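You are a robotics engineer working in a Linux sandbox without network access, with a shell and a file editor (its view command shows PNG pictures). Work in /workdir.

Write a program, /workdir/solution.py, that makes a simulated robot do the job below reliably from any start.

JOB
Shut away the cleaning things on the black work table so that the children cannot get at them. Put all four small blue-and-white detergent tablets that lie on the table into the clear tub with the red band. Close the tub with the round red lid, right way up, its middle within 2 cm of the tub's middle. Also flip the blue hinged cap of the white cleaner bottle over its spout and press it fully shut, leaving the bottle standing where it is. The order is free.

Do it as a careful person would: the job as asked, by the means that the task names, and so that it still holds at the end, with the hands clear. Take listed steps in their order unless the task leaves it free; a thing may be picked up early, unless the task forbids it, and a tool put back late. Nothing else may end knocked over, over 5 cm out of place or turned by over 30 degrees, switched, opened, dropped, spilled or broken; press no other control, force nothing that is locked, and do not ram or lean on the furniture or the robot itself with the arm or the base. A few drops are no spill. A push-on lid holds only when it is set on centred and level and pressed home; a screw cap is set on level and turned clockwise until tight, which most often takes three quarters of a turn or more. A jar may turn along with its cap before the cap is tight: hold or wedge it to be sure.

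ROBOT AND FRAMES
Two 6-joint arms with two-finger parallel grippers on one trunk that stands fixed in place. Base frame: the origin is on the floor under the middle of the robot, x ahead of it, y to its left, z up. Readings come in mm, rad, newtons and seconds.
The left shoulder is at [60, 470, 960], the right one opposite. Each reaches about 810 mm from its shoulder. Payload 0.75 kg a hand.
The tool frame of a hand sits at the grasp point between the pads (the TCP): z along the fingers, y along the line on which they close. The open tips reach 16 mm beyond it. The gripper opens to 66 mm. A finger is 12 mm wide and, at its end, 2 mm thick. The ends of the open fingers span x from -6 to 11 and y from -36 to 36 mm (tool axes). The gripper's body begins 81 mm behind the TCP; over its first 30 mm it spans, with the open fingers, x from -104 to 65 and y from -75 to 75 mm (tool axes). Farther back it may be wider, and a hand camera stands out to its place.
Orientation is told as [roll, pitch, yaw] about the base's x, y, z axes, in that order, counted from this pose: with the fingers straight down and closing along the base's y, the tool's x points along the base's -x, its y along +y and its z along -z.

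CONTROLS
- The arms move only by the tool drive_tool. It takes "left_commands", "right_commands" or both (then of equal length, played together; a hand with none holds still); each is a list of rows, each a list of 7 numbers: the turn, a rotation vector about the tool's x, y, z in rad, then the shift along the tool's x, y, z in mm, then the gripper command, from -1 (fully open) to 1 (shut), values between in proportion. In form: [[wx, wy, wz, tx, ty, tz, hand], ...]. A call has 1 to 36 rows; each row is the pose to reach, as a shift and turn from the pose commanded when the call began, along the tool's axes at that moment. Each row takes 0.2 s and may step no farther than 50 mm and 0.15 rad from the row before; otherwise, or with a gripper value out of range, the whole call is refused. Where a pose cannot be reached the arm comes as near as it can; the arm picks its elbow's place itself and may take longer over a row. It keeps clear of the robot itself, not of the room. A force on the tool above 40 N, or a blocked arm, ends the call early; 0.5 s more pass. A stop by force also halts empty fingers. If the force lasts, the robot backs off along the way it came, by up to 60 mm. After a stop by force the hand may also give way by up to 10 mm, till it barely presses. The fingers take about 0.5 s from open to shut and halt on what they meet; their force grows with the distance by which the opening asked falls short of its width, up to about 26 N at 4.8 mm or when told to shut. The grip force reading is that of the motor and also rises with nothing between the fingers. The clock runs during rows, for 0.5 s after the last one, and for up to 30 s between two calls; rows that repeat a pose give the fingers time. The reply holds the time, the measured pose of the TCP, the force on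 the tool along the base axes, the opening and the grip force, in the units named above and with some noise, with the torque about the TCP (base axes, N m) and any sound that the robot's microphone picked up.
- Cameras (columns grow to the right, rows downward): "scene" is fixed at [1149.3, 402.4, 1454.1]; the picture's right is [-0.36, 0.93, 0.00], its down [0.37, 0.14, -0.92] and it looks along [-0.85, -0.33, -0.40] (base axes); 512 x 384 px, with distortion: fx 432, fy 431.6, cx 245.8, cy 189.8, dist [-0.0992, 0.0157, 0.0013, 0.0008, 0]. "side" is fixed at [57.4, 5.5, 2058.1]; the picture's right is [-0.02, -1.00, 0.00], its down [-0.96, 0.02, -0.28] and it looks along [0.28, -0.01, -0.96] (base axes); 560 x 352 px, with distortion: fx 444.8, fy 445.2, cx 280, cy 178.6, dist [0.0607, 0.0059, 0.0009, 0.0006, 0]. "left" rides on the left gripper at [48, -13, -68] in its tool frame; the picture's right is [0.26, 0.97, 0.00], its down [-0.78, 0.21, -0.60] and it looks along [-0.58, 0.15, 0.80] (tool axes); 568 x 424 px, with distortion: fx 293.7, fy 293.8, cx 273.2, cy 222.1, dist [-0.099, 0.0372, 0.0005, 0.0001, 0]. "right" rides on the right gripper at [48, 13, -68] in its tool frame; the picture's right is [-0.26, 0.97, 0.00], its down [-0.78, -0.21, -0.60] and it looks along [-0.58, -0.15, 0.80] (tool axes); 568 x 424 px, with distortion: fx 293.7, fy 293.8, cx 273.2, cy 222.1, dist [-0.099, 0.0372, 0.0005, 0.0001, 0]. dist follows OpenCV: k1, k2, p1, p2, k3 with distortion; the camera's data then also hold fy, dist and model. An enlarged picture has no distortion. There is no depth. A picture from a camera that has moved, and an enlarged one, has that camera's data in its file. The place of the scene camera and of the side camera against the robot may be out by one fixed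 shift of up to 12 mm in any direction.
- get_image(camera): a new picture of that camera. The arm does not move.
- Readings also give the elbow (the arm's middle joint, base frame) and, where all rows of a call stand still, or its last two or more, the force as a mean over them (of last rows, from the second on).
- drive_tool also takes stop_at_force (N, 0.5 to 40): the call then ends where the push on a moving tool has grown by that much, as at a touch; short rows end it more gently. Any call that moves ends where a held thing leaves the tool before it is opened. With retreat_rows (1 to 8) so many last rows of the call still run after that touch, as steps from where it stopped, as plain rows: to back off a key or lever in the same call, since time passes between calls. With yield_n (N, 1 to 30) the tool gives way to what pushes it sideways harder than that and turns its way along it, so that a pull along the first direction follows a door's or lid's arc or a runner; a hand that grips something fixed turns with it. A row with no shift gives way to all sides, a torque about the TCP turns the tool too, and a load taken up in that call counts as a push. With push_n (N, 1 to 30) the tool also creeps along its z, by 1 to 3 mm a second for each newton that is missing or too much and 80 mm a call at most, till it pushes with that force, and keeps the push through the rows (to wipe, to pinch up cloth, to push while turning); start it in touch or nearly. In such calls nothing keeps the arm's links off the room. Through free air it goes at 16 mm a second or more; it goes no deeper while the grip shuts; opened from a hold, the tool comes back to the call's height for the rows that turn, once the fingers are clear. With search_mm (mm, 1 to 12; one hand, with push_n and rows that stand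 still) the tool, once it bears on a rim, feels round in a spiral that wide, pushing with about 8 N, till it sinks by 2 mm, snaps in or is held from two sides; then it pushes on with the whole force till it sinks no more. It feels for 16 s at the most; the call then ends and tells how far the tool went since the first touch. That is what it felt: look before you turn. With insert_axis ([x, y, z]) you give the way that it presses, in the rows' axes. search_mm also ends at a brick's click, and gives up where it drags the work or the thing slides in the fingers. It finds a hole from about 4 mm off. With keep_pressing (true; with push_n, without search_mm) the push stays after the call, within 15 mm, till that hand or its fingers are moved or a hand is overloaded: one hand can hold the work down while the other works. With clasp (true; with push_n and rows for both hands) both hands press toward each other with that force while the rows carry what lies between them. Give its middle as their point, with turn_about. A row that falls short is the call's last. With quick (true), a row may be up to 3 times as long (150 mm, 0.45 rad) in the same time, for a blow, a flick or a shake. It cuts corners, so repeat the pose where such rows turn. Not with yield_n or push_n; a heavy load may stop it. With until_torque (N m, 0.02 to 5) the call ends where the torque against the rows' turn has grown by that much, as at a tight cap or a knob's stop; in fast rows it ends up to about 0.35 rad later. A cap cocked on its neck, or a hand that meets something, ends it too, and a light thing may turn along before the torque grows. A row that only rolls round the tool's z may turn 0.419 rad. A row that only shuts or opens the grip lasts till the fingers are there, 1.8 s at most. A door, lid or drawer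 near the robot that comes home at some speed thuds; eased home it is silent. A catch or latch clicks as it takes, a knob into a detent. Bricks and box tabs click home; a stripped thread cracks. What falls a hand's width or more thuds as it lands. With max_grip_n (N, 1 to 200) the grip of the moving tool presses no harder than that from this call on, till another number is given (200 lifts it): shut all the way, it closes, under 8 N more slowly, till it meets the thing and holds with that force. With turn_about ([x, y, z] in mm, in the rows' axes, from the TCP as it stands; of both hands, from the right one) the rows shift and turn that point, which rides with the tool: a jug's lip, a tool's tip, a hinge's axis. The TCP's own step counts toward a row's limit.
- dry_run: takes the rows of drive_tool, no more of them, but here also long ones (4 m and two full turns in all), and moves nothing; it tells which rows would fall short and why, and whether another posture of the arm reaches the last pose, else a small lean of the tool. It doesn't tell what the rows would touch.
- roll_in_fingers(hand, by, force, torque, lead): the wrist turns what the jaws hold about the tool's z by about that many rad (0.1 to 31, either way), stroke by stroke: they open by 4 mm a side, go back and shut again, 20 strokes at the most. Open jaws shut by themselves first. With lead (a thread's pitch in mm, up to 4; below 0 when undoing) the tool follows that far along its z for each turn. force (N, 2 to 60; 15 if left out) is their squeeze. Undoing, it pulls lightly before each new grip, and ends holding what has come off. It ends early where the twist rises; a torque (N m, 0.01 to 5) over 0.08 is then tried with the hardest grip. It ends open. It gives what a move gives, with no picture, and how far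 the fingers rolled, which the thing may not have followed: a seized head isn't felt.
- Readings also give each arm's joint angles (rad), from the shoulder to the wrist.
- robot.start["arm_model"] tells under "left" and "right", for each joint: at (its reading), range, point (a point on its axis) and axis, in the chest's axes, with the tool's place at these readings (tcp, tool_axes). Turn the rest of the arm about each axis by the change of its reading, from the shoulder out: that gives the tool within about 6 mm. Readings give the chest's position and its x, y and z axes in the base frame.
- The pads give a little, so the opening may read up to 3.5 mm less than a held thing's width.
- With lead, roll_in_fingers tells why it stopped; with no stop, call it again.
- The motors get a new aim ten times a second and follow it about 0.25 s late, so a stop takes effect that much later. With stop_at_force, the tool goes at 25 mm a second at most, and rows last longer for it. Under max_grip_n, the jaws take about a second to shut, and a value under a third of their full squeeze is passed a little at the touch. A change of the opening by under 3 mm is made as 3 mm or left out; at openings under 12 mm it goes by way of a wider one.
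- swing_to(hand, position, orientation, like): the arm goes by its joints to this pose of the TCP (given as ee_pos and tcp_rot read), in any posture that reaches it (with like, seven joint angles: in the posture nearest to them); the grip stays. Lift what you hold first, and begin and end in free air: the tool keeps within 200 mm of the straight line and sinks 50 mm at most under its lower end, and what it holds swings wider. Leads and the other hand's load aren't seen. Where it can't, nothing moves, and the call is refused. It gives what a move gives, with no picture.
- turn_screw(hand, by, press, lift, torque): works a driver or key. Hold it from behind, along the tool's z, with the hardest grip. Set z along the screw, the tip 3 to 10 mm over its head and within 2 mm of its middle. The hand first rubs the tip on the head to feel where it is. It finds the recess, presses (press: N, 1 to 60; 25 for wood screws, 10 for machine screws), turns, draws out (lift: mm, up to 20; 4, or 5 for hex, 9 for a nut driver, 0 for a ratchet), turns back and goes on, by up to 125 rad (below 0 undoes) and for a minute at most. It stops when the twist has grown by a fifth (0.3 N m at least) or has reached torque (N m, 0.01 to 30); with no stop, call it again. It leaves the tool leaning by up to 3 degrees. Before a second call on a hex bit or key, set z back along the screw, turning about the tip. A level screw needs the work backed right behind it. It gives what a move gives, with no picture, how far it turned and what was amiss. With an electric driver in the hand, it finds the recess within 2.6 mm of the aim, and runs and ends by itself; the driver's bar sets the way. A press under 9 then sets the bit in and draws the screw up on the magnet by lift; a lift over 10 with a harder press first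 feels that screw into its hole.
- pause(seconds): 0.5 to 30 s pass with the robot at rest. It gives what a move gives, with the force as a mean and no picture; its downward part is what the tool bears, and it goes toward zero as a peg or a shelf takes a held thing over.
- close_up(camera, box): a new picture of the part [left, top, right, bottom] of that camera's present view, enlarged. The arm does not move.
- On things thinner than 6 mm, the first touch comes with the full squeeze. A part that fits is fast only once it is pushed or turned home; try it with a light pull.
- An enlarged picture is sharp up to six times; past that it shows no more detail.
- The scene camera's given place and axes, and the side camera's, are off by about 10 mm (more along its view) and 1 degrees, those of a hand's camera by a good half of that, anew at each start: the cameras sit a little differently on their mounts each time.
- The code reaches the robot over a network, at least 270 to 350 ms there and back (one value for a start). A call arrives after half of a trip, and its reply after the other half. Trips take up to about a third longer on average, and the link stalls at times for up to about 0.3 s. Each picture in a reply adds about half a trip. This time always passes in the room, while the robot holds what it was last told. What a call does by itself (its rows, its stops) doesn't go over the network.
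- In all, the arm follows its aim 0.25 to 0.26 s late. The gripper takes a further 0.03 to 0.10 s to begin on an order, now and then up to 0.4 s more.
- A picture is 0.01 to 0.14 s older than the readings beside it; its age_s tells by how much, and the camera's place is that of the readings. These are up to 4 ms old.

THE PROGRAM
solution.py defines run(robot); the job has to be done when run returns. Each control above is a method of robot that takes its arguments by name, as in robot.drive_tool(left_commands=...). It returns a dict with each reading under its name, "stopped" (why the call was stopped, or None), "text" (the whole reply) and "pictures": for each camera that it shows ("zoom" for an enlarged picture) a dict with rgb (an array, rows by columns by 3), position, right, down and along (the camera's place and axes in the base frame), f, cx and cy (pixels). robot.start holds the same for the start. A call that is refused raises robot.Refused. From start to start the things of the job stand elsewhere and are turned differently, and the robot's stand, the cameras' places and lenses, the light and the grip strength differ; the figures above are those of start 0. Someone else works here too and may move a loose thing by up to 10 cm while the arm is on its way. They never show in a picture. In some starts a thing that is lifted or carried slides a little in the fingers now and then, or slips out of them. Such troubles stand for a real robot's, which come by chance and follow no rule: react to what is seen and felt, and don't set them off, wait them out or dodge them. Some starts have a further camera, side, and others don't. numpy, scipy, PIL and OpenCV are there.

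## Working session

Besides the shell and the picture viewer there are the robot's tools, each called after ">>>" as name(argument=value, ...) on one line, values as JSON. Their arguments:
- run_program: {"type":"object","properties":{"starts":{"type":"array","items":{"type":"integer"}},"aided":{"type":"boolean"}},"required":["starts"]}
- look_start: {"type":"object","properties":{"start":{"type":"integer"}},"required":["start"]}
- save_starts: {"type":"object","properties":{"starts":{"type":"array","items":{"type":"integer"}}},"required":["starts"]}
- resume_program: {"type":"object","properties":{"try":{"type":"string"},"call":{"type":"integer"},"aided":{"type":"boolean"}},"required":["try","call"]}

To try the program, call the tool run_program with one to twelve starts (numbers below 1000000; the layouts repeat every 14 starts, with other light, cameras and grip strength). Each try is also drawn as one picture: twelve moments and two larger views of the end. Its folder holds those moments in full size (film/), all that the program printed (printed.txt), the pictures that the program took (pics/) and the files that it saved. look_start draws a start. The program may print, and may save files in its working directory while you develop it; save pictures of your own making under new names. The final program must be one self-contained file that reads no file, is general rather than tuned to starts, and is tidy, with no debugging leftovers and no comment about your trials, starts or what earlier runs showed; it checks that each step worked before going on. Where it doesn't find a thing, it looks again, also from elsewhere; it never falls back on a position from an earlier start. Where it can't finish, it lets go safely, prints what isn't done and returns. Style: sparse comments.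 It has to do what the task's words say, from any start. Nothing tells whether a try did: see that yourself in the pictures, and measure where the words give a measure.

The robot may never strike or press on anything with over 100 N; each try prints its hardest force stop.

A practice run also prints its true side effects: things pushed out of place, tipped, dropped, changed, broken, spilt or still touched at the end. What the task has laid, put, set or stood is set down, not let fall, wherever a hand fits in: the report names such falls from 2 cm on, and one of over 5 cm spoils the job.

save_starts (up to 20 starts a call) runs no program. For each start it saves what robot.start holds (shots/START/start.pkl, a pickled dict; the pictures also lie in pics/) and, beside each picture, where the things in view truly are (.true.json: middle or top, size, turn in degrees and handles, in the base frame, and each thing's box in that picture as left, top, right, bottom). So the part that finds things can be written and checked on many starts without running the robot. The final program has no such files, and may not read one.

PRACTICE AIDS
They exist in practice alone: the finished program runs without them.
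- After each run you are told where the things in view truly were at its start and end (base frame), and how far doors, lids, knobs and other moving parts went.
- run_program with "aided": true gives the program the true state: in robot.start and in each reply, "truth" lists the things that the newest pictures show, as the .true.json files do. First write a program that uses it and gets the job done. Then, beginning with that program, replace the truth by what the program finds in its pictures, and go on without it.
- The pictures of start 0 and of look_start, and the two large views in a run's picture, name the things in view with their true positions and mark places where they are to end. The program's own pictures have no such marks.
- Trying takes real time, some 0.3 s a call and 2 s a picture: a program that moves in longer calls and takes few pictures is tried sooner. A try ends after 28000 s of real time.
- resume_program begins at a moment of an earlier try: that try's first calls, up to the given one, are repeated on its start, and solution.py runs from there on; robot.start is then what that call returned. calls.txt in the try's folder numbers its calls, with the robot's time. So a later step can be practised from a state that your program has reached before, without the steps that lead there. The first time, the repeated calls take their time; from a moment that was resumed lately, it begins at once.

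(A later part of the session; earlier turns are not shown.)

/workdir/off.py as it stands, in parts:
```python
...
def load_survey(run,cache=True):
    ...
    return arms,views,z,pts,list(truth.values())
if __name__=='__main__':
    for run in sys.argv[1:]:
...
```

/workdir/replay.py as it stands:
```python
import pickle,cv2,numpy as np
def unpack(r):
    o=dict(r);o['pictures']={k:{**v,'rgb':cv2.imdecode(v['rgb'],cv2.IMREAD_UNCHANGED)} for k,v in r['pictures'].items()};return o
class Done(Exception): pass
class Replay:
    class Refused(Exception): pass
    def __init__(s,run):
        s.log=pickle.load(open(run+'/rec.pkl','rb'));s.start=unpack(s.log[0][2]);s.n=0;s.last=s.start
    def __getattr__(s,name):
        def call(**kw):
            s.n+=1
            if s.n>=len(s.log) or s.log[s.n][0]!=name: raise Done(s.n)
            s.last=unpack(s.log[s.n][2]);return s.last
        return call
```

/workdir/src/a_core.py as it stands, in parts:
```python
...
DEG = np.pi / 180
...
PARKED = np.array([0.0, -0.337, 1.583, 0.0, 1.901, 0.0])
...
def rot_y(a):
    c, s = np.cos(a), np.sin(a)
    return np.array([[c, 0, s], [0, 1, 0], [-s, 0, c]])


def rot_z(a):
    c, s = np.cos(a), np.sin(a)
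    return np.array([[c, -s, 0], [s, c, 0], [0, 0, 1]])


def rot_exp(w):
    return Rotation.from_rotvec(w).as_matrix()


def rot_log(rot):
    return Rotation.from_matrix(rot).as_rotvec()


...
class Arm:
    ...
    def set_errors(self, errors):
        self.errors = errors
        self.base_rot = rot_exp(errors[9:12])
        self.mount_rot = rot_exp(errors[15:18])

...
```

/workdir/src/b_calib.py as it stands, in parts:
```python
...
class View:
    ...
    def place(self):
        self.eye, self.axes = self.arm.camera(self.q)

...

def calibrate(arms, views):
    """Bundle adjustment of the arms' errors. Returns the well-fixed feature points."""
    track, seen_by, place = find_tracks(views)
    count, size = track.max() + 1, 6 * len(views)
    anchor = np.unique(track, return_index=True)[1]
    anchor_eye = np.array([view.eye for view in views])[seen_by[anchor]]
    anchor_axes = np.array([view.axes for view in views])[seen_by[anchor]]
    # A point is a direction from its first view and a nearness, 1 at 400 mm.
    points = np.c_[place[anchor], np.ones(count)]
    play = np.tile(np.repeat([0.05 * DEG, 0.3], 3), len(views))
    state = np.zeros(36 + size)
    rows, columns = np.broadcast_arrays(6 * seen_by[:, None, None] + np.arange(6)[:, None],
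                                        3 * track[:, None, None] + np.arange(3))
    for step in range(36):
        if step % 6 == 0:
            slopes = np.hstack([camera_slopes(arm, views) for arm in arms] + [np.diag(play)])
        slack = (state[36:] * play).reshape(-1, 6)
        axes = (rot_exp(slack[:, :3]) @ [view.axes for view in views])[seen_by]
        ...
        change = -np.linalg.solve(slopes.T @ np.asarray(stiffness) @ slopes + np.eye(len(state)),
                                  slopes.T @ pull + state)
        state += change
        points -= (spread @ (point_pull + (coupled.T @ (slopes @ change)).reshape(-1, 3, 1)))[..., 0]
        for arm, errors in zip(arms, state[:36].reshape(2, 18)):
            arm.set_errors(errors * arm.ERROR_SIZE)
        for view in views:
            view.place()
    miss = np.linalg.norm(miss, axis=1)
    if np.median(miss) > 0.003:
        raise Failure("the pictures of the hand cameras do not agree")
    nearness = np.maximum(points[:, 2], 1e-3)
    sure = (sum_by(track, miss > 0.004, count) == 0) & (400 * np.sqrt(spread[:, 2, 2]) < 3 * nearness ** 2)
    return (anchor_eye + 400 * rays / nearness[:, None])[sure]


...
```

>>> run_program(starts=[2,3,4,5,6,7,8,9,10,11,12,13], aided=true)

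```text
start 2: the program ran to its end; ended at 92 s after 42 calls; force stops 0; side effects: none; picture: runs/009_start2/film.png
truly, at the start (base frame, mm): detergent tablet middle [259.0, 123.0, 936.0], turned 147.0 degrees; detergent tub middle [498.0, 149.0, 966.0], turned -14.0 degrees; detergent tablet middle [288.0, 178.0, 936.0], turned 70.0 degrees; detergent tablet middle [493.0, 335.0, 936.0], turned -114.0 degrees; detergent tablet middle [270.0, -29.0, 936.0], turned -123.0 degrees; red tub lid middle [311.0, 328.0, 937.0], turned -96.0 degrees; cream cleaner flip lid middle [480.0, -20.0, 1142.0], turned to 150.0 degrees (shut 0.0, open 150.0); sour cherry middle [543.0, 451.0, 942.0], turned -90.0 degrees; sour cherry middle [543.0, 428.0, 942.0], turned -90.0 degrees; saucer middle [555.0, 440.0, 937.0], turned -90.0 degrees; sour cherry middle [566.0, 451.0, 942.0], turned -90.0 degrees; sour cherry middle [566.0, 428.0, 942.0], turned -90.0 degrees; side plate middle [570.0, -405.0, 937.0], turned -90.0 degrees; brass pestle middle [525.0, 685.0, 998.0], turned -90.0 degrees; brass mortar middle [590.0, 590.0, 964.0], turned -90.0 degrees; cherry stoner plunger middle [680.0, 430.0, 1071.0], slid to -0.0 (shut 0.0, open 22.0)
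truly, at the end (base frame, mm): detergent tablet middle [259.0, 123.0, 936.0], turned 147.0 degrees; detergent tub middle [498.0, 149.0, 966.0], turned -14.0 degrees; detergent tablet middle [288.0, 178.0, 936.0], turned 70.0 degrees; detergent tablet middle [493.0, 335.0, 936.0], turned -114.0 degrees; detergent tablet middle [270.0, -29.0, 936.0], turned -123.0 degrees; red tub lid middle [311.0, 328.0, 937.0], turned -96.0 degrees; cream cleaner flip lid middle [480.0, -20.0, 1142.0], turned to 150.0 degrees (shut 0.0, open 150.0); sour cherry middle [543.0, 451.0, 942.0], turned -90.0 degrees; sour cherry middle [543.0, 428.0, 942.0], turned -90.0 degrees; saucer middle [555.0, 440.0, 937.0], turned -90.0 degrees; sour cherry middle [566.0, 451.0, 942.0], turned -90.0 degrees; sour cherry middle [566.0, 428.0, 942.0], turned -90.0 degrees; side plate middle [570.0, -405.0, 937.0], turned -90.0 degrees; brass pestle middle [525.0, 685.0, 998.0], turned -90.0 degrees; brass mortar middle [590.0, 590.0, 964.0], turned -90.0 degrees; cherry stoner plunger middle [680.0, 430.0, 1071.0], slid to -0.0 (shut 0.0, open 22.0)
truly, parts that move: cream cleaner flip lid turns from 0 (shut) to 150 (open) degrees: 150 at the start, 150 to 150 on the way, 150 at the end; cherry stoner plunger slides from 0 (shut) to 22 (open) mm: -0 at the start, -0 to -0 on the way, -0 at the end
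t 91.9

start 3: the program ran to its end; ended at 89 s after 42 calls; force stops 0; side effects: none; picture: runs/009_start3/film.png
truly, at the start (base frame, mm): detergent tablet middle [402.0, 17.0, 936.0], turned 44.0 degrees; detergent tub middle [589.0, 80.0, 966.0], turned 82.0 degrees; detergent tablet middle [475.0, 67.0, 936.0], turned -12.0 degrees; detergent tablet middle [651.0, 242.0, 936.0], turned 143.0 degrees; detergent tablet middle [358.0, -114.0, 936.0], turned 174.0 degrees; red tub lid middle [437.0, 313.0, 937.0], turned -156.0 degrees; cream cleaner flip lid middle [580.0, -70.0, 1142.0], turned to 150.0 degrees (shut 0.0, open 150.0); brass pestle middle [625.0, 635.0, 998.0], turned -90.0 degrees; sour cherry middle [643.0, 401.0, 942.0], turned -90.0 degrees; sour cherry middle [643.0, 378.0, 942.0], turned -90.0 degrees; saucer middle [655.0, 390.0, 937.0], turned -90.0 degrees; sour cherry middle [666.0, 401.0, 942.0], turned -90.0 degrees; sour cherry middle [666.0, 378.0, 942.0], turned -90.0 degrees; side plate middle [670.0, -455.0, 937.0], turned -90.0 degrees; brass mortar middle [690.0, 540.0, 964.0], turned -90.0 degrees
truly, at the end (base frame, mm): detergent tablet middle [402.0, 17.0, 936.0], turned 44.0 degrees; detergent tub middle [589.0, 80.0, 966.0], turned 82.0 degrees; detergent tablet middle [475.0, 67.0, 936.0], turned -12.0 degrees; detergent tablet middle [651.0, 242.0, 936.0], turned 143.0 degrees; detergent tablet middle [358.0, -114.0, 936.0], turned 174.0 degrees; red tub lid middle [437.0, 313.0, 937.0], turned -156.0 degrees; cream cleaner flip lid middle [580.0, -70.0, 1142.0], turned to 150.0 degrees (shut 0.0, open 150.0); brass pestle middle [625.0, 635.0, 998.0], turned -90.0 degrees;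 sour cherry middle [643.0, 401.0, 942.0], turned -90.0 degrees; sour cherry middle [643.0, 378.0, 942.0], turned -90.0 degrees; saucer middle [655.0, 390.0, 937.0], turned -90.0 degrees; sour cherry middle [666.0, 401.0, 942.0], turned -90.0 degrees; sour cherry middle [666.0, 378.0, 942.0], turned -90.0 degrees; side plate middle [670.0, -455.0, 937.0], turned -90.0 degrees; brass mortar middle [690.0, 540.0, 964.0], turned -90.0 degrees
truly, parts that move: cream cleaner flip lid turns from 0 (shut) to 150 (open) degrees: 150 at the start, 150 to 150 on the way, 150 at the end; cherry stoner plunger slides from 0 (shut) to 22 (open) mm: -0 at the start, -0 to -0 on the way, -0 at the end
t 89.3

start 4: the program ran to its end; ended at 87 s after 42 calls; force stops 0; side effects: none; picture: runs/009_start4/film.png
truly, at the start (base frame, mm): detergent tablet middle [368.0, -15.0, 936.0], turned -119.0 degrees; detergent tub middle [487.0, 122.0, 966.0], turned -87.0 degrees; detergent tablet middle [285.0, 162.0, 936.0], turned -95.0 degrees; detergent tablet middle [505.0, 256.0, 936.0], turned -49.0 degrees; detergent tablet middle [245.0, -111.0, 936.0], turned -107.0 degrees; red tub lid middle [372.0, 353.0, 937.0], turned 8.0 degrees; cream cleaner flip lid middle [480.0, -70.0, 1142.0], turned to 150.0 degrees (shut 0.0, open 150.0); brass pestle middle [525.0, 635.0, 998.0], turned -90.0 degrees; sour cherry middle [543.0, 401.0, 942.0], turned -90.0 degrees; sour cherry middle [543.0, 378.0, 942.0], turned -90.0 degrees; saucer middle [555.0, 390.0, 937.0], turned -90.0 degrees; side plate middle [570.0, -455.0, 937.0], turned -90.0 degrees; sour cherry middle [566.0, 401.0, 942.0], turned -90.0 degrees; sour cherry middle [566.0,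 378.0, 942.0], turned -90.0 degrees; brass mortar middle [590.0, 540.0, 964.0], turned -90.0 degrees; cherry stoner plunger middle [680.0, 380.0, 1071.0], slid to -0.0 (shut 0.0, open 22.0)
truly, at the end (base frame, mm): detergent tablet middle [368.0, -15.0, 936.0], turned -119.0 degrees; detergent tub middle [487.0, 122.0, 966.0], turned -87.0 degrees; detergent tablet middle [285.0, 162.0, 936.0], turned -95.0 degrees; detergent tablet middle [505.0, 256.0, 936.0], turned -49.0 degrees; detergent tablet middle [245.0, -111.0, 936.0], turned -107.0 degrees; red tub lid middle [372.0, 353.0, 937.0], turned 8.0 degrees; cream cleaner flip lid middle [480.0, -70.0, 1142.0], turned to 150.0 degrees (shut 0.0, open 150.0); brass pestle middle [525.0, 635.0, 998.0], turned -90.0 degrees; sour cherry middle [543.0, 401.0, 942.0], turned -90.0 degrees; sour cherry middle [543.0, 378.0, 942.0], turned -90.0 degrees; saucer middle [555.0, 390.0, 937.0], turned -90.0 degrees; sour cherry middle [566.0, 401.0, 942.0], turned -90.0 degrees; side plate middle [570.0, -455.0, 937.0], turned -90.0 degrees; sour cherry middle [566.0, 378.0, 942.0], turned -90.0 degrees; brass mortar middle [590.0, 540.0, 964.0], turned -90.0 degrees; cherry stoner plunger middle [680.0, 380.0, 1071.0], slid to -0.0 (shut 0.0, open 22.0)
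truly, parts that move: cream cleaner flip lid turns from 0 (shut) to 150 (open) degrees: 150 at the start, 150 to 150 on the way, 150 at the end; cherry stoner plunger slides from 0 (shut) to 22 (open) mm: -0 at the start, -0 to -0 on the way, -0 at the end
t 87.3

start 5: the program ran to its end; ended at 91 s after 42 calls; force stops 0; side effects: none; picture: runs/009_start5/film.png
truly, at the start (base frame, mm): detergent tablet middle [243.0, 68.0, 936.0], turned 107.0 degrees; detergent tub middle [502.0, 65.0, 966.0], turned -178.0 degrees; detergent tablet middle [238.0, 127.0, 936.0], turned -47.0 degrees; detergent tablet middle [495.0, 192.0, 936.0], turned -6.0 degrees; detergent tablet middle [333.0, -75.0, 936.0], turned 159.0 degrees; red tub lid middle [330.0, 259.0, 937.0], turned -179.0 degrees; cream cleaner flip lid middle [480.0, -70.0, 1142.0], turned to 150.0 degrees (shut 0.0, open 150.0); brass pestle middle [525.0, 635.0, 998.0], turned -90.0 degrees; sour cherry middle [543.0, 401.0, 942.0], turned -90.0 degrees; sour cherry middle [543.0, 378.0, 942.0], turned -90.0 degrees; saucer middle [555.0, 390.0, 937.0], turned -90.0 degrees; sour cherry middle [566.0, 401.0, 942.0], turned -90.0 degrees; side plate middle [570.0, -455.0, 937.0], turned -90.0 degrees; sour cherry middle [566.0, 378.0, 942.0], turned -90.0 degrees; brass mortar middle [590.0, 540.0, 964.0], turned -90.0 degrees; cherry stoner plunger middle [680.0, 380.0, 1071.0], slid to -0.0 (shut 0.0, open 22.0)
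truly, at the end (base frame, mm): detergent tablet middle [243.0, 68.0, 936.0], turned 107.0 degrees; detergent tub middle [502.0, 65.0, 966.0], turned -178.0 degrees; detergent tablet middle [238.0, 127.0, 936.0], turned -47.0 degrees; detergent tablet middle [495.0, 192.0, 936.0], turned -6.0 degrees; detergent tablet middle [333.0, -75.0, 936.0], turned 159.0 degrees; red tub lid middle [330.0, 259.0, 937.0], turned -179.0 degrees; cream cleaner flip lid middle [480.0, -70.0, 1142.0], turned to 150.0 degrees (shut 0.0, open 150.0); brass pestle middle [525.0, 635.0, 998.0], turned -90.0 degrees; sour cherry middle [543.0, 401.0, 942.0], turned -90.0 degrees; sour cherry middle [543.0, 378.0, 942.0], turned -90.0 degrees; saucer middle [555.0, 390.0, 937.0], turned -90.0 degrees; sour cherry middle [566.0, 401.0, 942.0], turned -90.0 degrees; side plate middle [570.0, -455.0, 937.0], turned -90.0 degrees; sour cherry middle [566.0, 378.0, 942.0], turned -90.0 degrees; brass mortar middle [590.0, 540.0, 964.0], turned -90.0 degrees; cherry stoner plunger middle [680.0, 380.0, 1071.0], slid to -0.0 (shut 0.0, open 22.0)
truly, parts that move: cream cleaner flip lid turns from 0 (shut) to 150 (open) degrees: 150 at the start, 150 to 150 on the way, 150 at the end; cherry stoner plunger slides from 0 (shut) to 22 (open) mm: -0 at the start, -0 to -0 on the way, -0 at the end
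t 91.0

start 6: the program ran to its end; ended at 88 s after 42 calls; force stops 0; side effects: none; picture: runs/009_start6/film.png
truly, at the start (base frame, mm): detergent tablet middle [345.0, 175.0, 936.0], turned -29.0 degrees; detergent tub middle [520.0, 140.0, 966.0], turned -90.0 degrees; detergent tablet middle [415.0, 172.0, 936.0], turned -77.0 degrees; detergent tablet middle [542.0, 251.0, 936.0], turned -111.0 degrees; detergent tablet middle [376.0, -145.0, 936.0], turned -2.0 degrees; red tub lid middle [372.0, 424.0, 937.0], turned 18.0 degrees; cream cleaner flip lid middle [530.0, -20.0, 1142.0], turned to 150.0 degrees (shut 0.0, open 150.0); sour cherry middle [593.0, 451.0, 942.0], turned -90.0 degrees; sour cherry middle [593.0, 428.0, 942.0], turned -90.0 degrees; saucer middle [605.0, 440.0, 937.0], turned -90.0 degrees; sour cherry middle [616.0, 451.0, 942.0], turned -90.0 degrees; sour cherry middle [616.0, 428.0, 942.0], turned -90.0 degrees; brass pestle middle [575.0, 685.0, 998.0], turned -90.0 degrees; side plate middle [620.0, -405.0, 937.0], turned -90.0 degrees; brass mortar middle [640.0, 590.0, 964.0], turned -90.0 degrees; cherry stoner plunger middle [730.0, 430.0, 1071.0], slid to -0.0 (shut 0.0, open 22.0)
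truly, at the end (base frame, mm): detergent tablet middle [345.0, 175.0, 936.0], turned -29.0 degrees; detergent tub middle [520.0, 140.0, 966.0], turned -90.0 degrees; detergent tablet middle [415.0, 172.0, 936.0], turned -77.0 degrees; detergent tablet middle [542.0, 251.0, 936.0], turned -111.0 degrees; detergent tablet middle [376.0, -145.0, 936.0], turned -2.0 degrees; red tub lid middle [372.0, 424.0, 937.0], turned 18.0 degrees; cream cleaner flip lid middle [530.0, -20.0, 1142.0], turned to 150.0 degrees (shut 0.0, open 150.0); side plate middle [620.0, -405.0, 937.0], turned -90.0 degrees
truly, parts that move: cream cleaner flip lid turns from 0 (shut) to 150 (open) degrees: 150 at the start, 150 to 150 on the way, 150 at the end; cherry stoner plunger slides from 0 (shut) to 22 (open) mm: -0 at the start, -0 to -0 on the way, -0 at the end
t 88.1

start 7: the program ran to its end; ended at 92 s after 42 calls; force stops 0; side effects: none; picture: runs/009_start7/film.png
truly, at the start (base frame, mm): detergent tablet middle [399.0, 51.0, 936.0], turned 152.0 degrees; detergent tub middle [524.0, 172.0, 966.0], turned 23.0 degrees; detergent tablet middle [400.0, 110.0, 936.0], turned 145.0 degrees; detergent tablet middle [548.0, 363.0, 936.0], turned -124.0 degrees; detergent tablet middle [453.0, -63.0, 936.0], turned 96.0 degrees; red tub lid middle [386.0, 420.0, 937.0], turned 131.0 degrees; cream cleaner flip lid middle [530.0, 30.0, 1142.0], turned to 150.0 degrees (shut 0.0, open 150.0); sour cherry middle [593.0, 478.0, 942.0], turned -90.0 degrees; sour cherry middle [593.0, 501.0, 942.0], turned -90.0 degrees; saucer middle [605.0, 490.0, 937.0], turned -90.0 degrees; sour cherry middle [616.0, 478.0, 942.0], turned -90.0 degrees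; sour cherry middle [616.0, 501.0, 942.0], turned -90.0 degrees; side plate middle [620.0, -355.0, 937.0], turned -90.0 degrees; brass pestle middle [575.0, 735.0, 998.0], turned -90.0 degrees; brass mortar middle [640.0, 640.0, 964.0], turned -90.0 degrees; cherry stoner plunger middle [730.0, 480.0, 1071.0], slid to -0.0 (shut 0.0, open 22.0)
truly, at the end (base frame, mm): detergent tablet middle [399.0, 51.0, 936.0], turned 152.0 degrees; detergent tub middle [524.0, 172.0, 966.0], turned 23.0 degrees; detergent tablet middle [400.0, 110.0, 936.0], turned 145.0 degrees; detergent tablet middle [548.0, 363.0, 936.0], turned -124.0 degrees; detergent tablet middle [453.0, -63.0, 936.0], turned 96.0 degrees; red tub lid middle [386.0, 420.0, 937.0], turned 131.0 degrees; cream cleaner flip lid middle [530.0, 30.0, 1142.0], turned to 150.0 degrees (shut 0.0, open 150.0); sour cherry middle [593.0, 478.0, 942.0], turned -90.0 degrees; sour cherry middle [593.0, 501.0, 942.0], turned -90.0 degrees; saucer middle [605.0, 490.0, 937.0], turned -90.0 degrees; sour cherry middle [616.0, 478.0, 942.0], turned -90.0 degrees; sour cherry middle [616.0, 501.0, 942.0], turned -90.0 degrees; side plate middle [620.0, -355.0, 937.0], turned -90.0 degrees; brass pestle middle [575.0, 735.0, 998.0], turned -90.0 degrees; brass mortar middle [640.0, 640.0, 964.0], turned -90.0 degrees; cherry stoner plunger middle [730.0, 480.0, 1071.0], slid to -0.0 (shut 0.0, open 22.0)
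truly, parts that move: cream cleaner flip lid turns from 0 (shut) to 150 (open) degrees: 150 at the start, 150 to 150 on the way, 150 at the end; cherry stoner plunger slides from 0 (shut) to 22 (open) mm: -0 at the start, -0 to -0 on the way, -0 at the end
t 91.9

start 8: the program ran to its end; ended at 89 s after 42 calls; force stops 0; side effects: none; picture: runs/009_start8/film.png
truly, at the start (base frame, mm): detergent tablet middle [351.0, 64.0, 936.0], turned -102.0 degrees; detergent tub middle [475.0, 83.0, 966.0], turned 1.0 degrees; detergent tablet middle [322.0, 143.0, 936.0], turned -98.0 degrees; detergent tablet middle [572.0, 266.0, 936.0], turned -7.0 degrees; detergent tablet middle [342.0, -75.0, 936.0], turned -110.0 degrees; red tub lid middle [375.0, 317.0, 937.0], turned -114.0 degrees; cream cleaner flip lid middle [530.0, -70.0, 1142.0], turned to 150.0 degrees (shut 0.0, open 150.0); brass pestle middle [575.0, 635.0, 998.0], turned -90.0 degrees; sour cherry middle [593.0, 401.0, 942.0], turned -90.0 degrees; sour cherry middle [593.0, 378.0, 942.0], turned -90.0 degrees; saucer middle [605.0, 390.0, 937.0], turned -90.0 degrees; side plate middle [620.0, -455.0, 937.0], turned -90.0 degrees; sour cherry middle [616.0, 401.0, 942.0], turned -90.0 degrees; sour cherry middle [616.0, 378.0, 942.0], turned -90.0 degrees; brass mortar middle [640.0, 540.0, 964.0], turned -90.0 degrees; pomegranate half middle [650.0, -294.0, 947.0], turned -90.0 degrees
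truly, at the end (base frame, mm): detergent tablet middle [351.0, 64.0, 936.0], turned -102.0 degrees; detergent tub middle [475.0, 83.0, 966.0], turned 1.0 degrees; detergent tablet middle [322.0, 143.0, 936.0], turned -98.0 degrees; detergent tablet middle [572.0, 266.0, 936.0], turned -7.0 degrees; detergent tablet middle [342.0, -75.0, 936.0], turned -110.0 degrees; red tub lid middle [375.0, 317.0, 937.0], turned -114.0 degrees; cream cleaner flip lid middle [530.0, -70.0, 1142.0], turned to 150.0 degrees (shut 0.0, open 150.0); brass pestle middle [575.0, 635.0, 998.0], turned -90.0 degrees; sour cherry middle [593.0, 401.0, 942.0], turned -90.0 degrees; sour cherry middle [593.0, 378.0, 942.0], turned -90.0 degrees; saucer middle [605.0, 390.0, 937.0], turned -90.0 degrees; sour cherry middle [616.0, 401.0, 942.0], turned -90.0 degrees; side plate middle [620.0, -455.0, 937.0], turned -90.0 degrees; sour cherry middle [616.0, 378.0, 942.0], turned -90.0 degrees; brass mortar middle [640.0, 540.0, 964.0], turned -90.0 degrees; pomegranate half middle [650.0, -294.0, 947.0], turned -90.0 degrees
truly, parts that move: cream cleaner flip lid turns from 0 (shut) to 150 (open) degrees: 150 at the start, 150 to 150 on the way, 150 at the end; cherry stoner plunger slides from 0 (shut) to 22 (open) mm: -0 at the start, -0 to -0 on the way, -0 at the end
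t 89.1

start 9: the program ran to its end; ended at 90 s after 42 calls; force stops 0; side effects: none; picture: runs/009_start9/film.png
truly, at the start (base frame, mm): detergent tablet middle [332.0, 15.0, 936.0], turned -20.0 degrees; detergent tub middle [558.0, 65.0, 966.0], turned 176.0 degrees; detergent tablet middle [372.0, 147.0, 936.0], turned 97.0 degrees; detergent tablet middle [607.0, 295.0, 936.0], turned 56.0 degrees; detergent tablet middle [332.0, -34.0, 936.0], turned 74.0 degrees; red tub lid middle [415.0, 310.0, 937.0], turned 152.0 degrees; cream cleaner flip lid middle [530.0, -70.0, 1142.0], turned to 150.0 degrees (shut 0.0, open 150.0); brass pestle middle [575.0, 635.0, 998.0], turned -90.0 degrees; sour cherry middle [593.0, 401.0, 942.0], turned -90.0 degrees; sour cherry middle [593.0, 378.0, 942.0], turned -90.0 degrees; saucer middle [605.0, 390.0, 937.0], turned -90.0 degrees; side plate middle [620.0, -455.0, 937.0], turned -90.0 degrees; sour cherry middle [616.0, 401.0, 942.0], turned -90.0 degrees; sour cherry middle [616.0, 378.0, 942.0], turned -90.0 degrees; brass mortar middle [640.0, 540.0, 964.0], turned -90.0 degrees; pomegranate half middle [650.0, -294.0, 947.0], turned -90.0 degrees
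truly, at the end (base frame, mm): detergent tablet middle [332.0, 15.0, 936.0], turned -20.0 degrees; detergent tub middle [558.0, 65.0, 966.0], turned 176.0 degrees; detergent tablet middle [372.0, 147.0, 936.0], turned 97.0 degrees; detergent tablet middle [607.0, 295.0, 936.0], turned 56.0 degrees; detergent tablet middle [332.0, -34.0, 936.0], turned 74.0 degrees; red tub lid middle [415.0, 310.0, 937.0], turned 152.0 degrees; cream cleaner flip lid middle [530.0, -70.0, 1142.0], turned to 150.0 degrees (shut 0.0, open 150.0); brass pestle middle [575.0, 635.0, 998.0], turned -90.0 degrees; sour cherry middle [593.0, 401.0, 942.0], turned -90.0 degrees; sour cherry middle [593.0, 378.0, 942.0], turned -90.0 degrees; saucer middle [605.0, 390.0, 937.0], turned -90.0 degrees; sour cherry middle [616.0, 401.0, 942.0], turned -90.0 degrees; side plate middle [620.0, -455.0, 937.0], turned -90.0 degrees; sour cherry middle [616.0, 378.0, 942.0], turned -90.0 degrees; brass mortar middle [640.0, 540.0, 964.0], turned -90.0 degrees; pomegranate half middle [650.0, -294.0, 947.0], turned -90.0 degrees
truly, parts that move: cream cleaner flip lid turns from 0 (shut) to 150 (open) degrees: 150 at the start, 150 to 150 on the way, 150 at the end; cherry stoner plunger slides from 0 (shut) to 22 (open) mm: -0 at the start, -0 to -0 on the way, -0 at the end
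t 90.0

start 10: the program ran to its end; ended at 90 s after 42 calls; force stops 0; side effects: none; picture: runs/009_start10/film.png
truly, at the start (base frame, mm): detergent tablet middle [314.0, 113.0, 936.0], turned 82.0 degrees; detergent tub middle [512.0, 83.0, 966.0], turned 6.0 degrees; detergent tablet middle [399.0, 138.0, 936.0], turned 4.0 degrees; detergent tablet middle [604.0, 219.0, 936.0], turned 176.0 degrees; detergent tablet middle [315.0, 63.0, 936.0], turned -87.0 degrees; red tub lid middle [361.0, 280.0, 937.0], turned -5.0 degrees; cream cleaner flip lid middle [530.0, -70.0, 1142.0], turned to 150.0 degrees (shut 0.0, open 150.0); brass pestle middle [575.0, 635.0, 998.0], turned -90.0 degrees; sour cherry middle [593.0, 401.0, 942.0], turned -90.0 degrees; sour cherry middle [593.0, 378.0, 942.0], turned -90.0 degrees; saucer middle [605.0, 390.0, 937.0], turned -90.0 degrees; side plate middle [620.0, -455.0, 937.0], turned -90.0 degrees; sour cherry middle [616.0, 401.0, 942.0], turned -90.0 degrees; sour cherry middle [616.0, 378.0, 942.0], turned -90.0 degrees; brass mortar middle [640.0, 540.0, 964.0], turned -90.0 degrees; pomegranate half middle [650.0, -294.0, 947.0], turned -90.0 degrees
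truly, at the end (base frame, mm): detergent tablet middle [314.0, 113.0, 936.0], turned 82.0 degrees; detergent tub middle [512.0, 83.0, 966.0], turned 6.0 degrees; detergent tablet middle [399.0, 138.0, 936.0], turned 4.0 degrees; detergent tablet middle [604.0, 219.0, 936.0], turned 176.0 degrees; detergent tablet middle [315.0, 63.0, 936.0], turned -87.0 degrees; red tub lid middle [361.0, 280.0, 937.0], turned -5.0 degrees; cream cleaner flip lid middle [530.0, -70.0, 1142.0], turned to 150.0 degrees (shut 0.0, open 150.0); brass pestle middle [575.0, 635.0, 998.0], turned -90.0 degrees; sour cherry middle [593.0, 401.0, 942.0], turned -90.0 degrees; sour cherry middle [593.0, 378.0, 942.0], turned -90.0 degrees; saucer middle [605.0, 390.0, 937.0], turned -90.0 degrees; sour cherry middle [616.0, 401.0, 942.0], turned -90.0 degrees; side plate middle [620.0, -455.0, 937.0], turned -90.0 degrees; sour cherry middle [616.0, 378.0, 942.0], turned -90.0 degrees; brass mortar middle [640.0, 540.0, 964.0], turned -90.0 degrees; pomegranate half middle [650.0, -294.0, 947.0], turned -90.0 degrees
truly, parts that move: cream cleaner flip lid turns from 0 (shut) to 150 (open) degrees: 150 at the start, 150 to 150 on the way, 150 at the end; cherry stoner plunger slides from 0 (shut) to 22 (open) mm: -0 at the start, -0 to -0 on the way, -0 at the end
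t 89.4

start 11: the program ran to its end; ended at 90 s after 42 calls; force stops 0; side effects: none; picture: runs/009_start11/film.png
truly, at the start (base frame, mm): detergent tablet middle [314.0, 205.0, 936.0], turned 62.0 degrees; detergent tub middle [442.0, 121.0, 966.0], turned -109.0 degrees; detergent tablet middle [247.0, 261.0, 936.0], turned 162.0 degrees; detergent tablet middle [559.0, 264.0, 936.0], turned -44.0 degrees; detergent tablet middle [302.0, -125.0, 936.0], turned 117.0 degrees; red tub lid middle [309.0, 414.0, 937.0], turned -56.0 degrees; cream cleaner flip lid middle [480.0, -20.0, 1142.0], turned to 150.0 degrees (shut 0.0, open 150.0); sour cherry middle [543.0, 451.0, 942.0], turned -90.0 degrees; sour cherry middle [543.0, 428.0, 942.0], turned -90.0 degrees; saucer middle [555.0, 440.0, 937.0], turned -90.0 degrees; sour cherry middle [566.0, 451.0, 942.0], turned -90.0 degrees; sour cherry middle [566.0, 428.0, 942.0], turned -90.0 degrees; brass pestle middle [525.0, 685.0, 998.0], turned -90.0 degrees; side plate middle [570.0, -405.0, 937.0], turned -90.0 degrees; brass mortar middle [590.0, 590.0, 964.0], turned -90.0 degrees; cherry stoner plunger middle [680.0, 430.0, 1071.0], slid to -0.0 (shut 0.0, open 22.0)
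truly, at the end (base frame, mm): detergent tablet middle [314.0, 205.0, 936.0], turned 62.0 degrees; detergent tub middle [442.0, 121.0, 966.0], turned -109.0 degrees; detergent tablet middle [247.0, 261.0, 936.0], turned 162.0 degrees; detergent tablet middle [559.0, 264.0, 936.0], turned -44.0 degrees; detergent tablet middle [302.0, -125.0, 936.0], turned 117.0 degrees; red tub lid middle [309.0, 414.0, 937.0], turned -56.0 degrees; cream cleaner flip lid middle [480.0, -20.0, 1142.0], turned to 150.0 degrees (shut 0.0, open 150.0); sour cherry middle [543.0, 451.0, 942.0], turned -90.0 degrees; sour cherry middle [543.0, 428.0, 942.0], turned -90.0 degrees; saucer middle [555.0, 440.0, 937.0], turned -90.0 degrees; sour cherry middle [566.0, 451.0, 942.0], turned -90.0 degrees; sour cherry middle [566.0, 428.0, 942.0], turned -90.0 degrees; brass pestle middle [525.0, 685.0, 998.0], turned -90.0 degrees; side plate middle [570.0, -405.0, 937.0], turned -90.0 degrees; brass mortar middle [590.0, 590.0, 964.0], turned -90.0 degrees; cherry stoner plunger middle [680.0, 430.0, 1071.0], slid to -0.0 (shut 0.0, open 22.0)
truly, parts that move: cream cleaner flip lid turns from 0 (shut) to 150 (open) degrees: 150 at the start, 150 to 150 on the way, 150 at the end; cherry stoner plunger slides from 0 (shut) to 22 (open) mm: -0 at the start, -0 to -0 on the way, -0 at the end
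t 89.6

start 12: the program ran to its end; ended at 92 s after 42 calls; force stops 0; side effects: none; picture: runs/009_start12/film.png
truly, at the start (base frame, mm): detergent tablet middle [346.0, 118.0, 936.0], turned -16.0 degrees; detergent tub middle [597.0, 101.0, 966.0], turned 5.0 degrees; detergent tablet middle [345.0, 24.0, 936.0], turned -141.0 degrees; detergent tablet middle [620.0, 215.0, 936.0], turned -156.0 degrees; detergent tablet middle [383.0, -94.0, 936.0], turned 93.0 degrees; red tub lid middle [434.0, 346.0, 937.0], turned 81.0 degrees; cream cleaner flip lid middle [580.0, -70.0, 1142.0], turned to 150.0 degrees (shut 0.0, open 150.0); brass pestle middle [625.0, 635.0, 998.0], turned -90.0 degrees; sour cherry middle [643.0, 401.0, 942.0], turned -90.0 degrees; sour cherry middle [643.0, 378.0, 942.0], turned -90.0 degrees; saucer middle [655.0, 390.0, 937.0], turned -90.0 degrees; sour cherry middle [666.0, 401.0, 942.0], turned -90.0 degrees; side plate middle [670.0, -455.0, 937.0], turned -90.0 degrees; sour cherry middle [666.0, 378.0, 942.0], turned -90.0 degrees; brass mortar middle [690.0, 540.0, 964.0], turned -90.0 degrees
truly, at the end (base frame, mm): detergent tablet middle [346.0, 118.0, 936.0], turned -16.0 degrees; detergent tub middle [597.0, 101.0, 966.0], turned 5.0 degrees; detergent tablet middle [345.0, 24.0, 936.0], turned -141.0 degrees; detergent tablet middle [620.0, 215.0, 936.0], turned -156.0 degrees; detergent tablet middle [383.0, -94.0, 936.0], turned 93.0 degrees; red tub lid middle [434.0, 346.0, 937.0], turned 81.0 degrees; cream cleaner flip lid middle [580.0, -70.0, 1142.0], turned to 150.0 degrees (shut 0.0, open 150.0); brass pestle middle [625.0, 635.0, 998.0], turned -90.0 degrees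; sour cherry middle [643.0, 401.0, 942.0], turned -90.0 degrees; sour cherry middle [643.0, 378.0, 942.0], turned -90.0 degrees; saucer middle [655.0, 390.0, 937.0], turned -90.0 degrees; sour cherry middle [666.0, 401.0, 942.0], turned -90.0 degrees; side plate middle [670.0, -455.0, 937.0], turned -90.0 degrees; sour cherry middle [666.0, 378.0, 942.0], turned -90.0 degrees; brass mortar middle [690.0, 540.0, 964.0], turned -90.0 degrees
truly, parts that move: cream cleaner flip lid turns from 0 (shut) to 150 (open) degrees: 150 at the start, 150 to 150 on the way, 150 at the end; cherry stoner plunger slides from 0 (shut) to 22 (open) mm: -0 at the start, -0 to -0 on the way, -0 at the end
t 91.6

start 13: the program ran to its end; ended at 88 s after 42 calls; force stops 0; side effects: none; picture: runs/009_start13/film.png
truly, at the start (base frame, mm): detergent tablet middle [300.0, -83.0, 936.0], turned -135.0 degrees; detergent tub middle [520.0, 90.0, 966.0], turned -90.0 degrees; detergent tablet middle [347.0, 123.0, 936.0], turned 23.0 degrees; detergent tablet middle [569.0, 209.0, 936.0], turned 39.0 degrees; detergent tablet middle [301.0, 60.0, 936.0], turned 134.0 degrees; red tub lid middle [336.0, 352.0, 937.0], turned -8.0 degrees; cream cleaner flip lid middle [530.0, -70.0, 1142.0], turned to 150.0 degrees (shut 0.0, open 150.0); brass pestle middle [575.0, 635.0, 998.0], turned -90.0 degrees; sour cherry middle [593.0, 401.0, 942.0], turned -90.0 degrees; sour cherry middle [593.0, 378.0, 942.0], turned -90.0 degrees; saucer middle [605.0, 390.0, 937.0], turned -90.0 degrees; side plate middle [620.0, -455.0, 937.0], turned -90.0 degrees; sour cherry middle [616.0, 401.0, 942.0], turned -90.0 degrees; sour cherry middle [616.0, 378.0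, 942.0], turned -90.0 degrees; brass mortar middle [640.0, 540.0, 964.0], turned -90.0 degrees; pomegranate half middle [650.0, -294.0, 947.0], turned -90.0 degrees
truly, at the end (base frame, mm): detergent tablet middle [300.0, -83.0, 936.0], turned -135.0 degrees; detergent tub middle [520.0, 90.0, 966.0], turned -90.0 degrees; detergent tablet middle [347.0, 123.0, 936.0], turned 23.0 degrees; detergent tablet middle [569.0, 209.0, 936.0], turned 39.0 degrees; detergent tablet middle [301.0, 60.0, 936.0], turned 134.0 degrees; red tub lid middle [336.0, 352.0, 937.0], turned -8.0 degrees; cream cleaner flip lid middle [530.0, -70.0, 1142.0], turned to 150.0 degrees (shut 0.0, open 150.0); brass pestle middle [575.0, 635.0, 998.0], turned -90.0 degrees; sour cherry middle [593.0, 401.0, 942.0], turned -90.0 degrees; sour cherry middle [593.0, 378.0, 942.0], turned -90.0 degrees; saucer middle [605.0, 390.0, 937.0], turned -90.0 degrees; side plate middle [620.0, -455.0, 937.0], turned -90.0 degrees; sour cherry middle [616.0, 401.0, 942.0], turned -90.0 degrees; sour cherry middle [616.0, 378.0, 942.0], turned -90.0 degrees; brass mortar middle [640.0, 540.0, 964.0], turned -90.0 degrees; pomegranate half middle [650.0, -294.0, 947.0], turned -90.0 degrees
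truly, parts that move: cream cleaner flip lid turns from 0 (shut) to 150 (open) degrees: 150 at the start, 150 to 150 on the way, 150 at the end; cherry stoner plunger slides from 0 (shut) to 22 (open) mm: -0 at the start, -0 to -0 on the way, -0 at the end
t 87.5
```

```bash
cd /workdir && mkdir -p sv && for i in 0 1; do ln -sfn ../runs/008_start$i sv/$i; done; for i in 2 3 4 5 6 7 8 9 10 11 12 13; do ln -sfn ../runs/009_start$i sv/$i; done; python3 off.py $(for i in $(seq 2 13); do echo sv/$i; done) | grep -v "cal time"
```

```text
sv/2 z 926.0 605 543
   [ 0.1   0.11 -0.19  0.03 -1.08 -3.66] [-0.12  1.3   0.17] [ 0.08  0.03 -0.02] [  4.8    0.55 -11.07] [ 0.3  -0.31  0.18]
   [ 0.08  0.23  0.04 -0.7  -0.76 -0.05] [ 0.1  -1.32 -0.39] [-0.06 -0.06  0.01] [-1.54 -1.56 -0.62] [-0.74  0.14  0.02]
sv/3 z 927.9 385 276
   [-0.88 -0.06  0.45  2.32  0.7   4.19] [5.5  6.11 5.87] [-0.07  0.19  0.14] [-1.18  5.66  7.86] [ 0.18 -0.25 -0.38]
   [-0.29 -0.11 -1.13  2.15 -1.47 -1.04] [-4.93 -6.04  1.43] [-0.09  0.78 -0.05] [ 5.79 -0.72  2.93] [ 0.14 -0.11 -0.01]
sv/4 z 929.9 725 615
   [-0.   -0.11 -0.27  1.01 -1.85  0.28] [ 0.24 -1.5   0.87] [-0.03  0.18  0.  ] [-15.06   4.42  11.48] [ 0.11 -0.08 -0.04]
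   [ 0.01 -0.31  0.19 -1.21 -0.99 -0.57] [-0.01  1.59  1.67] [-0.13  0.25  0.  ] [ 1.87  5.45 11.44] [ 0.06 -0.36 -0.15]
sv/5 z 927.8 632 508
   [-0.11 -0.24 -0.04 -0.53 -1.71 -3.38] [-5.14  3.6   2.3 ] [0.11 0.39 0.02] [-2.36  0.41 -4.5 ] [ 0.07 -0.36  0.22]
   [-0.72  0.05 -0.35  3.4   0.61  1.16] [ 5.53 -3.71  1.8 ] [ 0.09  0.28 -0.12] [ 0.56 -4.17  4.24] [-0.21 -0.04  0.17]
sv/6 z 926.5 504 434
   [-0.05  0.1  -0.24  3.75 -2.57  6.29] [0.46 1.98 0.12] [0.01 0.   0.01] [-2.12  0.46  3.31] [-0.2   0.64 -0.39]
   [ 0.    0.11  0.25 -3.05  1.54  2.2 ] [-0.58 -1.92 -1.48] [-0.13 -0.21  0.  ] [-2.3   5.15  4.74] [0.01 0.3  0.  ]
sv/7 z 929.8 480 293
   [ 0.56 -0.62 -0.36 -2.93 -2.65  2.22] [-9.14  3.17  3.15] [ 0.18  0.77 -0.09] [ 5.38 -1.9  -4.95] [ 0.01  0.26 -0.13]
   [-0.53  0.04 -0.95  3.64  1.75  1.21] [10.05 -3.24  7.49] [ 0.01  0.81 -0.08] [-5.99  1.5   8.18] [-0.28 -0.38  0.  ]
sv/8 z 923.7 581 465
   [ 0.58  0.68 -0.36 -2.03 -0.91  0.78] [-5.99 -0.04 -2.77] [ 0.09 -0.48 -0.09] [ 6.02  2.38 -5.06] [-0.07  0.11 -0.14]
   [-0.07  0.3   0.31  0.42  1.3  -0.45] [ 5.48  0.03 -2.94] [-0.07 -0.37 -0.01] [-7.77  1.93  1.66] [-0.01 -0.07 -0.12]
sv/9 z 927.8 614 497
   [-0.2  -0.12 -0.34 -0.6   0.31  1.07] [2.81 0.52 0.16] [0.03 0.37 0.03] [ 6.2   3.29 -2.55] [-0.21  0.42 -0.18]
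   [ 0.11  0.29 -0.27  1.22 -3.56 -0.42] [-2.61 -0.37  2.43] [-0.29 -0.02  0.02] [ 0.07 -6.14  8.21] [ 0.13 -0.13  0.12]
sv/10 z 930.2 467 368
   [-0.22  0.15 -0.67 -0.28 -0.35 -0.42] [-1.59  2.92  3.67] [0.12 0.19 0.03] [-0.81 -8.07 -6.36] [-0.42 -0.22  0.21]
   [-0.42 -0.43 -0.54  2.48 -0.87  1.94] [ 2.07 -2.98  2.51] [-0.01  0.7  -0.07] [-0.29  1.58 -1.09] [0.44 0.07 0.08]
sv/11 z 925.7 594 424
   [ 0.8   0.13 -0.52 -1.81 -3.61  0.61] [0.1  0.73 1.82] [ 0.03  0.44 -0.13] [ 2.59 -4.23 -8.17] [0.23 0.45 0.04]
   [ 0.8   0.47 -0.6  -3.64 -1.78  0.72] [ 0.22 -0.51  1.83] [-0.41  0.08  0.13] [-8.84 -0.52  3.3 ] [-0.05  0.38  0.  ]
sv/12 z 928.3 438 366
   [ 0.33  0.07  0.16  0.73 -2.6   3.15] [ 0.15 -1.22  1.13] [ 0.09 -0.12 -0.05] [ 8.73 -5.43 -6.78] [ 0.36  0.03 -0.12]
   [ 0.34 -0.23  0.   -2.69 -0.4  -1.93] [-0.07  1.25 -0.07] [-0.15  0.26  0.05] [ 8.68 -5.02  0.32] [-0.84 -0.66  0.05]
sv/13 z 926.3 739 650
   [ 0.34  0.01 -0.7  -1.16 -0.16  2.44] [-6.63  0.81 -1.5 ] [ 0.01  0.32 -0.05] [-8.26  8.25 15.55] [ 0.24 -0.17 -0.29]
   [-0.41  0.52  0.2   1.08  2.64  3.34] [ 6.55 -0.79  0.52] [-0.01 -0.47 -0.07] [ 2.44 -0.5  -1.94] [-0.18  0.25  0.24]
```

```bash
cd /workdir && cat > an1.py <<'EOF'
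# free BA: save stiffness + gradient at the solution
from off import *
import inspect,re
src=inspect.getsource(core.calibrate).replace('def calibrate','def cal2').replace('[0.05 * DEG, 0.3]','[2 * DEG, 8.]')
src=src[:src.index('    miss = np.linalg.norm(miss')]+"    return np.asarray(stiffness),pull,rot_exp(slack[:,:3])@[v.axes for v in views],slack[:,3:]+[v.eye for v in views],anchor_eye+400*rays/np.maximum(points[:,2:],1e-3),np.median(np.linalg.norm(miss,axis=1))*294\n"
exec(src)
out={}
for s in range(14):
    arms,views,z,pts,truth=load_survey(f'sv/{s}')
    for a in arms:a.set_errors(np.zeros(18))
    for v in views:v.place()
    S,g,R,C,P,m=cal2(arms,views)
    out[s]=dict(S=S,g=g,R=R,C=C,P=P,q=[v.q for v in views],mount=[a.mount for a in arms],sh=[a.shoulder for a in arms],cmd=None)
    print(s,round(m,3),len(P))
pickle.dump(out,open('free.pkl','wb'))
EOF
python3 an1.py
cat > an2.py <<'EOF'
from off import *
from scipy.optimize import least_squares
D=pickle.load(open('free.pkl','rb'))
def grav(s,q):
    A=rot_z(s*q[0]);B=A@rot_y(q[1]);C=B@rot_y(q[2]);C2=C@rot_z(s*q[3]);T=C2@rot_y(q[4])
    S=np.zeros(3);E=B@[59.55,0,300];W=E+C@[0,0,300];G=W+T@[0,0,90]
    ms=[(.8,E*.7),(.75,(E+W)/2),(.75,G)]
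    tq=lambda ax,P,k:sum(m*9.81*np.cross(c-P,[0,0,-1])@ax for m,c in ms[k:])/1000
    return np.array([0,tq(A[:,1],S,0),tq(A[:,1],E,1),tq(s*C[:,2],W,2),tq(C2[:,1],W,2),0])
groups=dict(off=(6,3*DEG),cam=(3,8),camr=(3,1*DEG),base=(3,6),tilt=(2,.5*DEG),grav=(4,.5*DEG),gain=(6,.01),link=(4,3),lash=(4,.3*DEG),dirn=(6,.3*DEG))
idx={};n=0
for k,(m,s) in groups.items(): idx[k]=np.arange(n,n+m);n+=m
sig=np.concatenate([[s]*m for m,s in groups.values()])
def model(x,s,q,g,dr,mount,sh):
    x=x*sig;q=q+x[idx['off']]+x[idx['gain']]*q+x[idx['dirn']]*dr;q[1:5]+=x[idx['grav']]*g[1:5]+x[idx['lash']]*np.tanh(g[1:5]/.05)
    L=x[idx['link']]
    B=rot_exp([*x[idx['tilt']],0]);U=B@rot_z(s*q[0])@rot_y(q[1]);F=U@rot_y(q[2]);T=F@rot_z(s*q[3])@rot_y(q[4])@rot_z(s*q[5])
    p=sh+x[idx['base']]+U@[59.55+L[0],L[3],300+L[1]]+F[:,2]*(300+L[2])+T[:,2]*199.8
    return p+T@(mount[0]+x[idx['cam']]),T@rot_exp(x[idx['camr']])@mount[1]
def fit(d,names,anch=None):
    free=np.concatenate([idx[k] for k in names]);G=[grav(-1 if i<10 else 1,q) for i,q in enumerate(d['q'])]
    Q=np.array(d['q']);DR=[np.sign(Q[i]-(Q[i-1] if i%10 else PARKED)) for i in range(20)]
    w,V=np.linalg.eigh(d['S']);L=(V*np.sqrt(np.maximum(w,0))).T
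    cov=1/(1/np.maximum(w,1e-9))
    def poses(v):
        X=np.zeros((2,n));X[:,free]=v[7:].reshape(2,-1);Rg=rot_exp(v[:3]*DEG);e=[]
        for i,q in enumerate(d['q']):
            a=i//10;p,T=model(X[a],2*a-1,q,G[i],DR[i],d['mount'][a],d['sh'][a])
            p=Rg@(p-[400,0,1000])*(1+v[6]/100)+[400,0,1000]+v[3:6]
            e.append(np.r_[rot_log(Rg@T@d['R'][i].T),p-d['C'][i]])
        return np.array(e),X
    play=np.tile(np.repeat([.01*DEG,.1],3),20)
    Cg=np.linalg.inv(d['S']+np.diag(np.tile(np.repeat([1/(2*DEG)**2,1/64],3),20)))+np.diag(play**2)
    W=np.linalg.cholesky(np.linalg.inv(Cg)).T
    f=lambda v:np.r_[W@poses(v)[0].ravel(),v[7:],v[:7]*.01]
    v=np.zeros(7+2*len(free))
    for it in range(4):
        r=f(v);J=np.array([(f(v+1e-4*e)-r)/1e-4 for e in np.eye(len(v))]).T;v-=np.linalg.lstsq(J,r,rcond=None)[0]
    r=f(v);e,X=poses(v)
    return r[:120]@r[:120],r@r+np.linalg.slogdet(J.T@J)[1],X*sig,v[:7]
if __name__=='__main__':
  sets=[['off','cam','camr']]+[['off','cam','camr',k] for k in('base','tilt','grav','gain','link','lash','dirn')]+[['off','cam','camr','base','tilt'],['off','cam','camr','grav','lash'],['off','cam','camr','grav','dirn']]
  for s in (0,3,5,7,11):
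    print(s,' '.join(f"{'+'.join(k[3:])}:{r[0]:.0f}/{r[1]:.0f}" for k in sets for r in [fit(D[s],k)]))
EOF
timeout 560 python3 an2.py
```

```text
0 0.134 845
1 0.142 856
2 0.141 781
3 0.138 971
4 0.147 878
5 0.141 858
6 0.143 830
7 0.145 780
8 0.131 853
9 0.14 805
10 0.135 838
11 0.141 835
12 0.141 912
13 0.139 885
0 :298/522 base:277/513 tilt:190/428 grav:215/487 gain:168/467 link:231/487 lash:265/519 dirn:233/544 base+tilt:169/416 grav+lash:197/496 grav+dirn:178/532
3 :26018/26261 base:24042/24302 tilt:25001/25265 grav:21619/21970 gain:17946/18285 link:21196/21497 lash:21275/21585 dirn:21229/21564 base+tilt:23525/23798 grav+lash:19557/20002 grav+dirn:18661/19086
5 :6212/6439 base:5729/5969 tilt:5988/6231 grav:5467/5748 gain:4850/5161 link:5262/5526 lash:5564/5836 dirn:5208/5522 base+tilt:5645/5895 grav+lash:5108/5434 grav+dirn:4538/4903
7 :10219/10452 base:9349/9597 tilt:9883/10134 grav:8594/8885 gain:7232/7551 link:8856/9133 lash:8376/8663 dirn:7992/8313 base+tilt:8895/9156 grav+lash:7993/8316 grav+dirn:7186/7556
11 :10413/10644 base:10469/10712 tilt:10223/10470 grav:9115/9401 gain:7991/8314 link:8489/8757 lash:10292/10563 dirn:8299/8617 base+tilt:10345/10600 grav+lash:8461/8807 grav+dirn:6431/6814
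```

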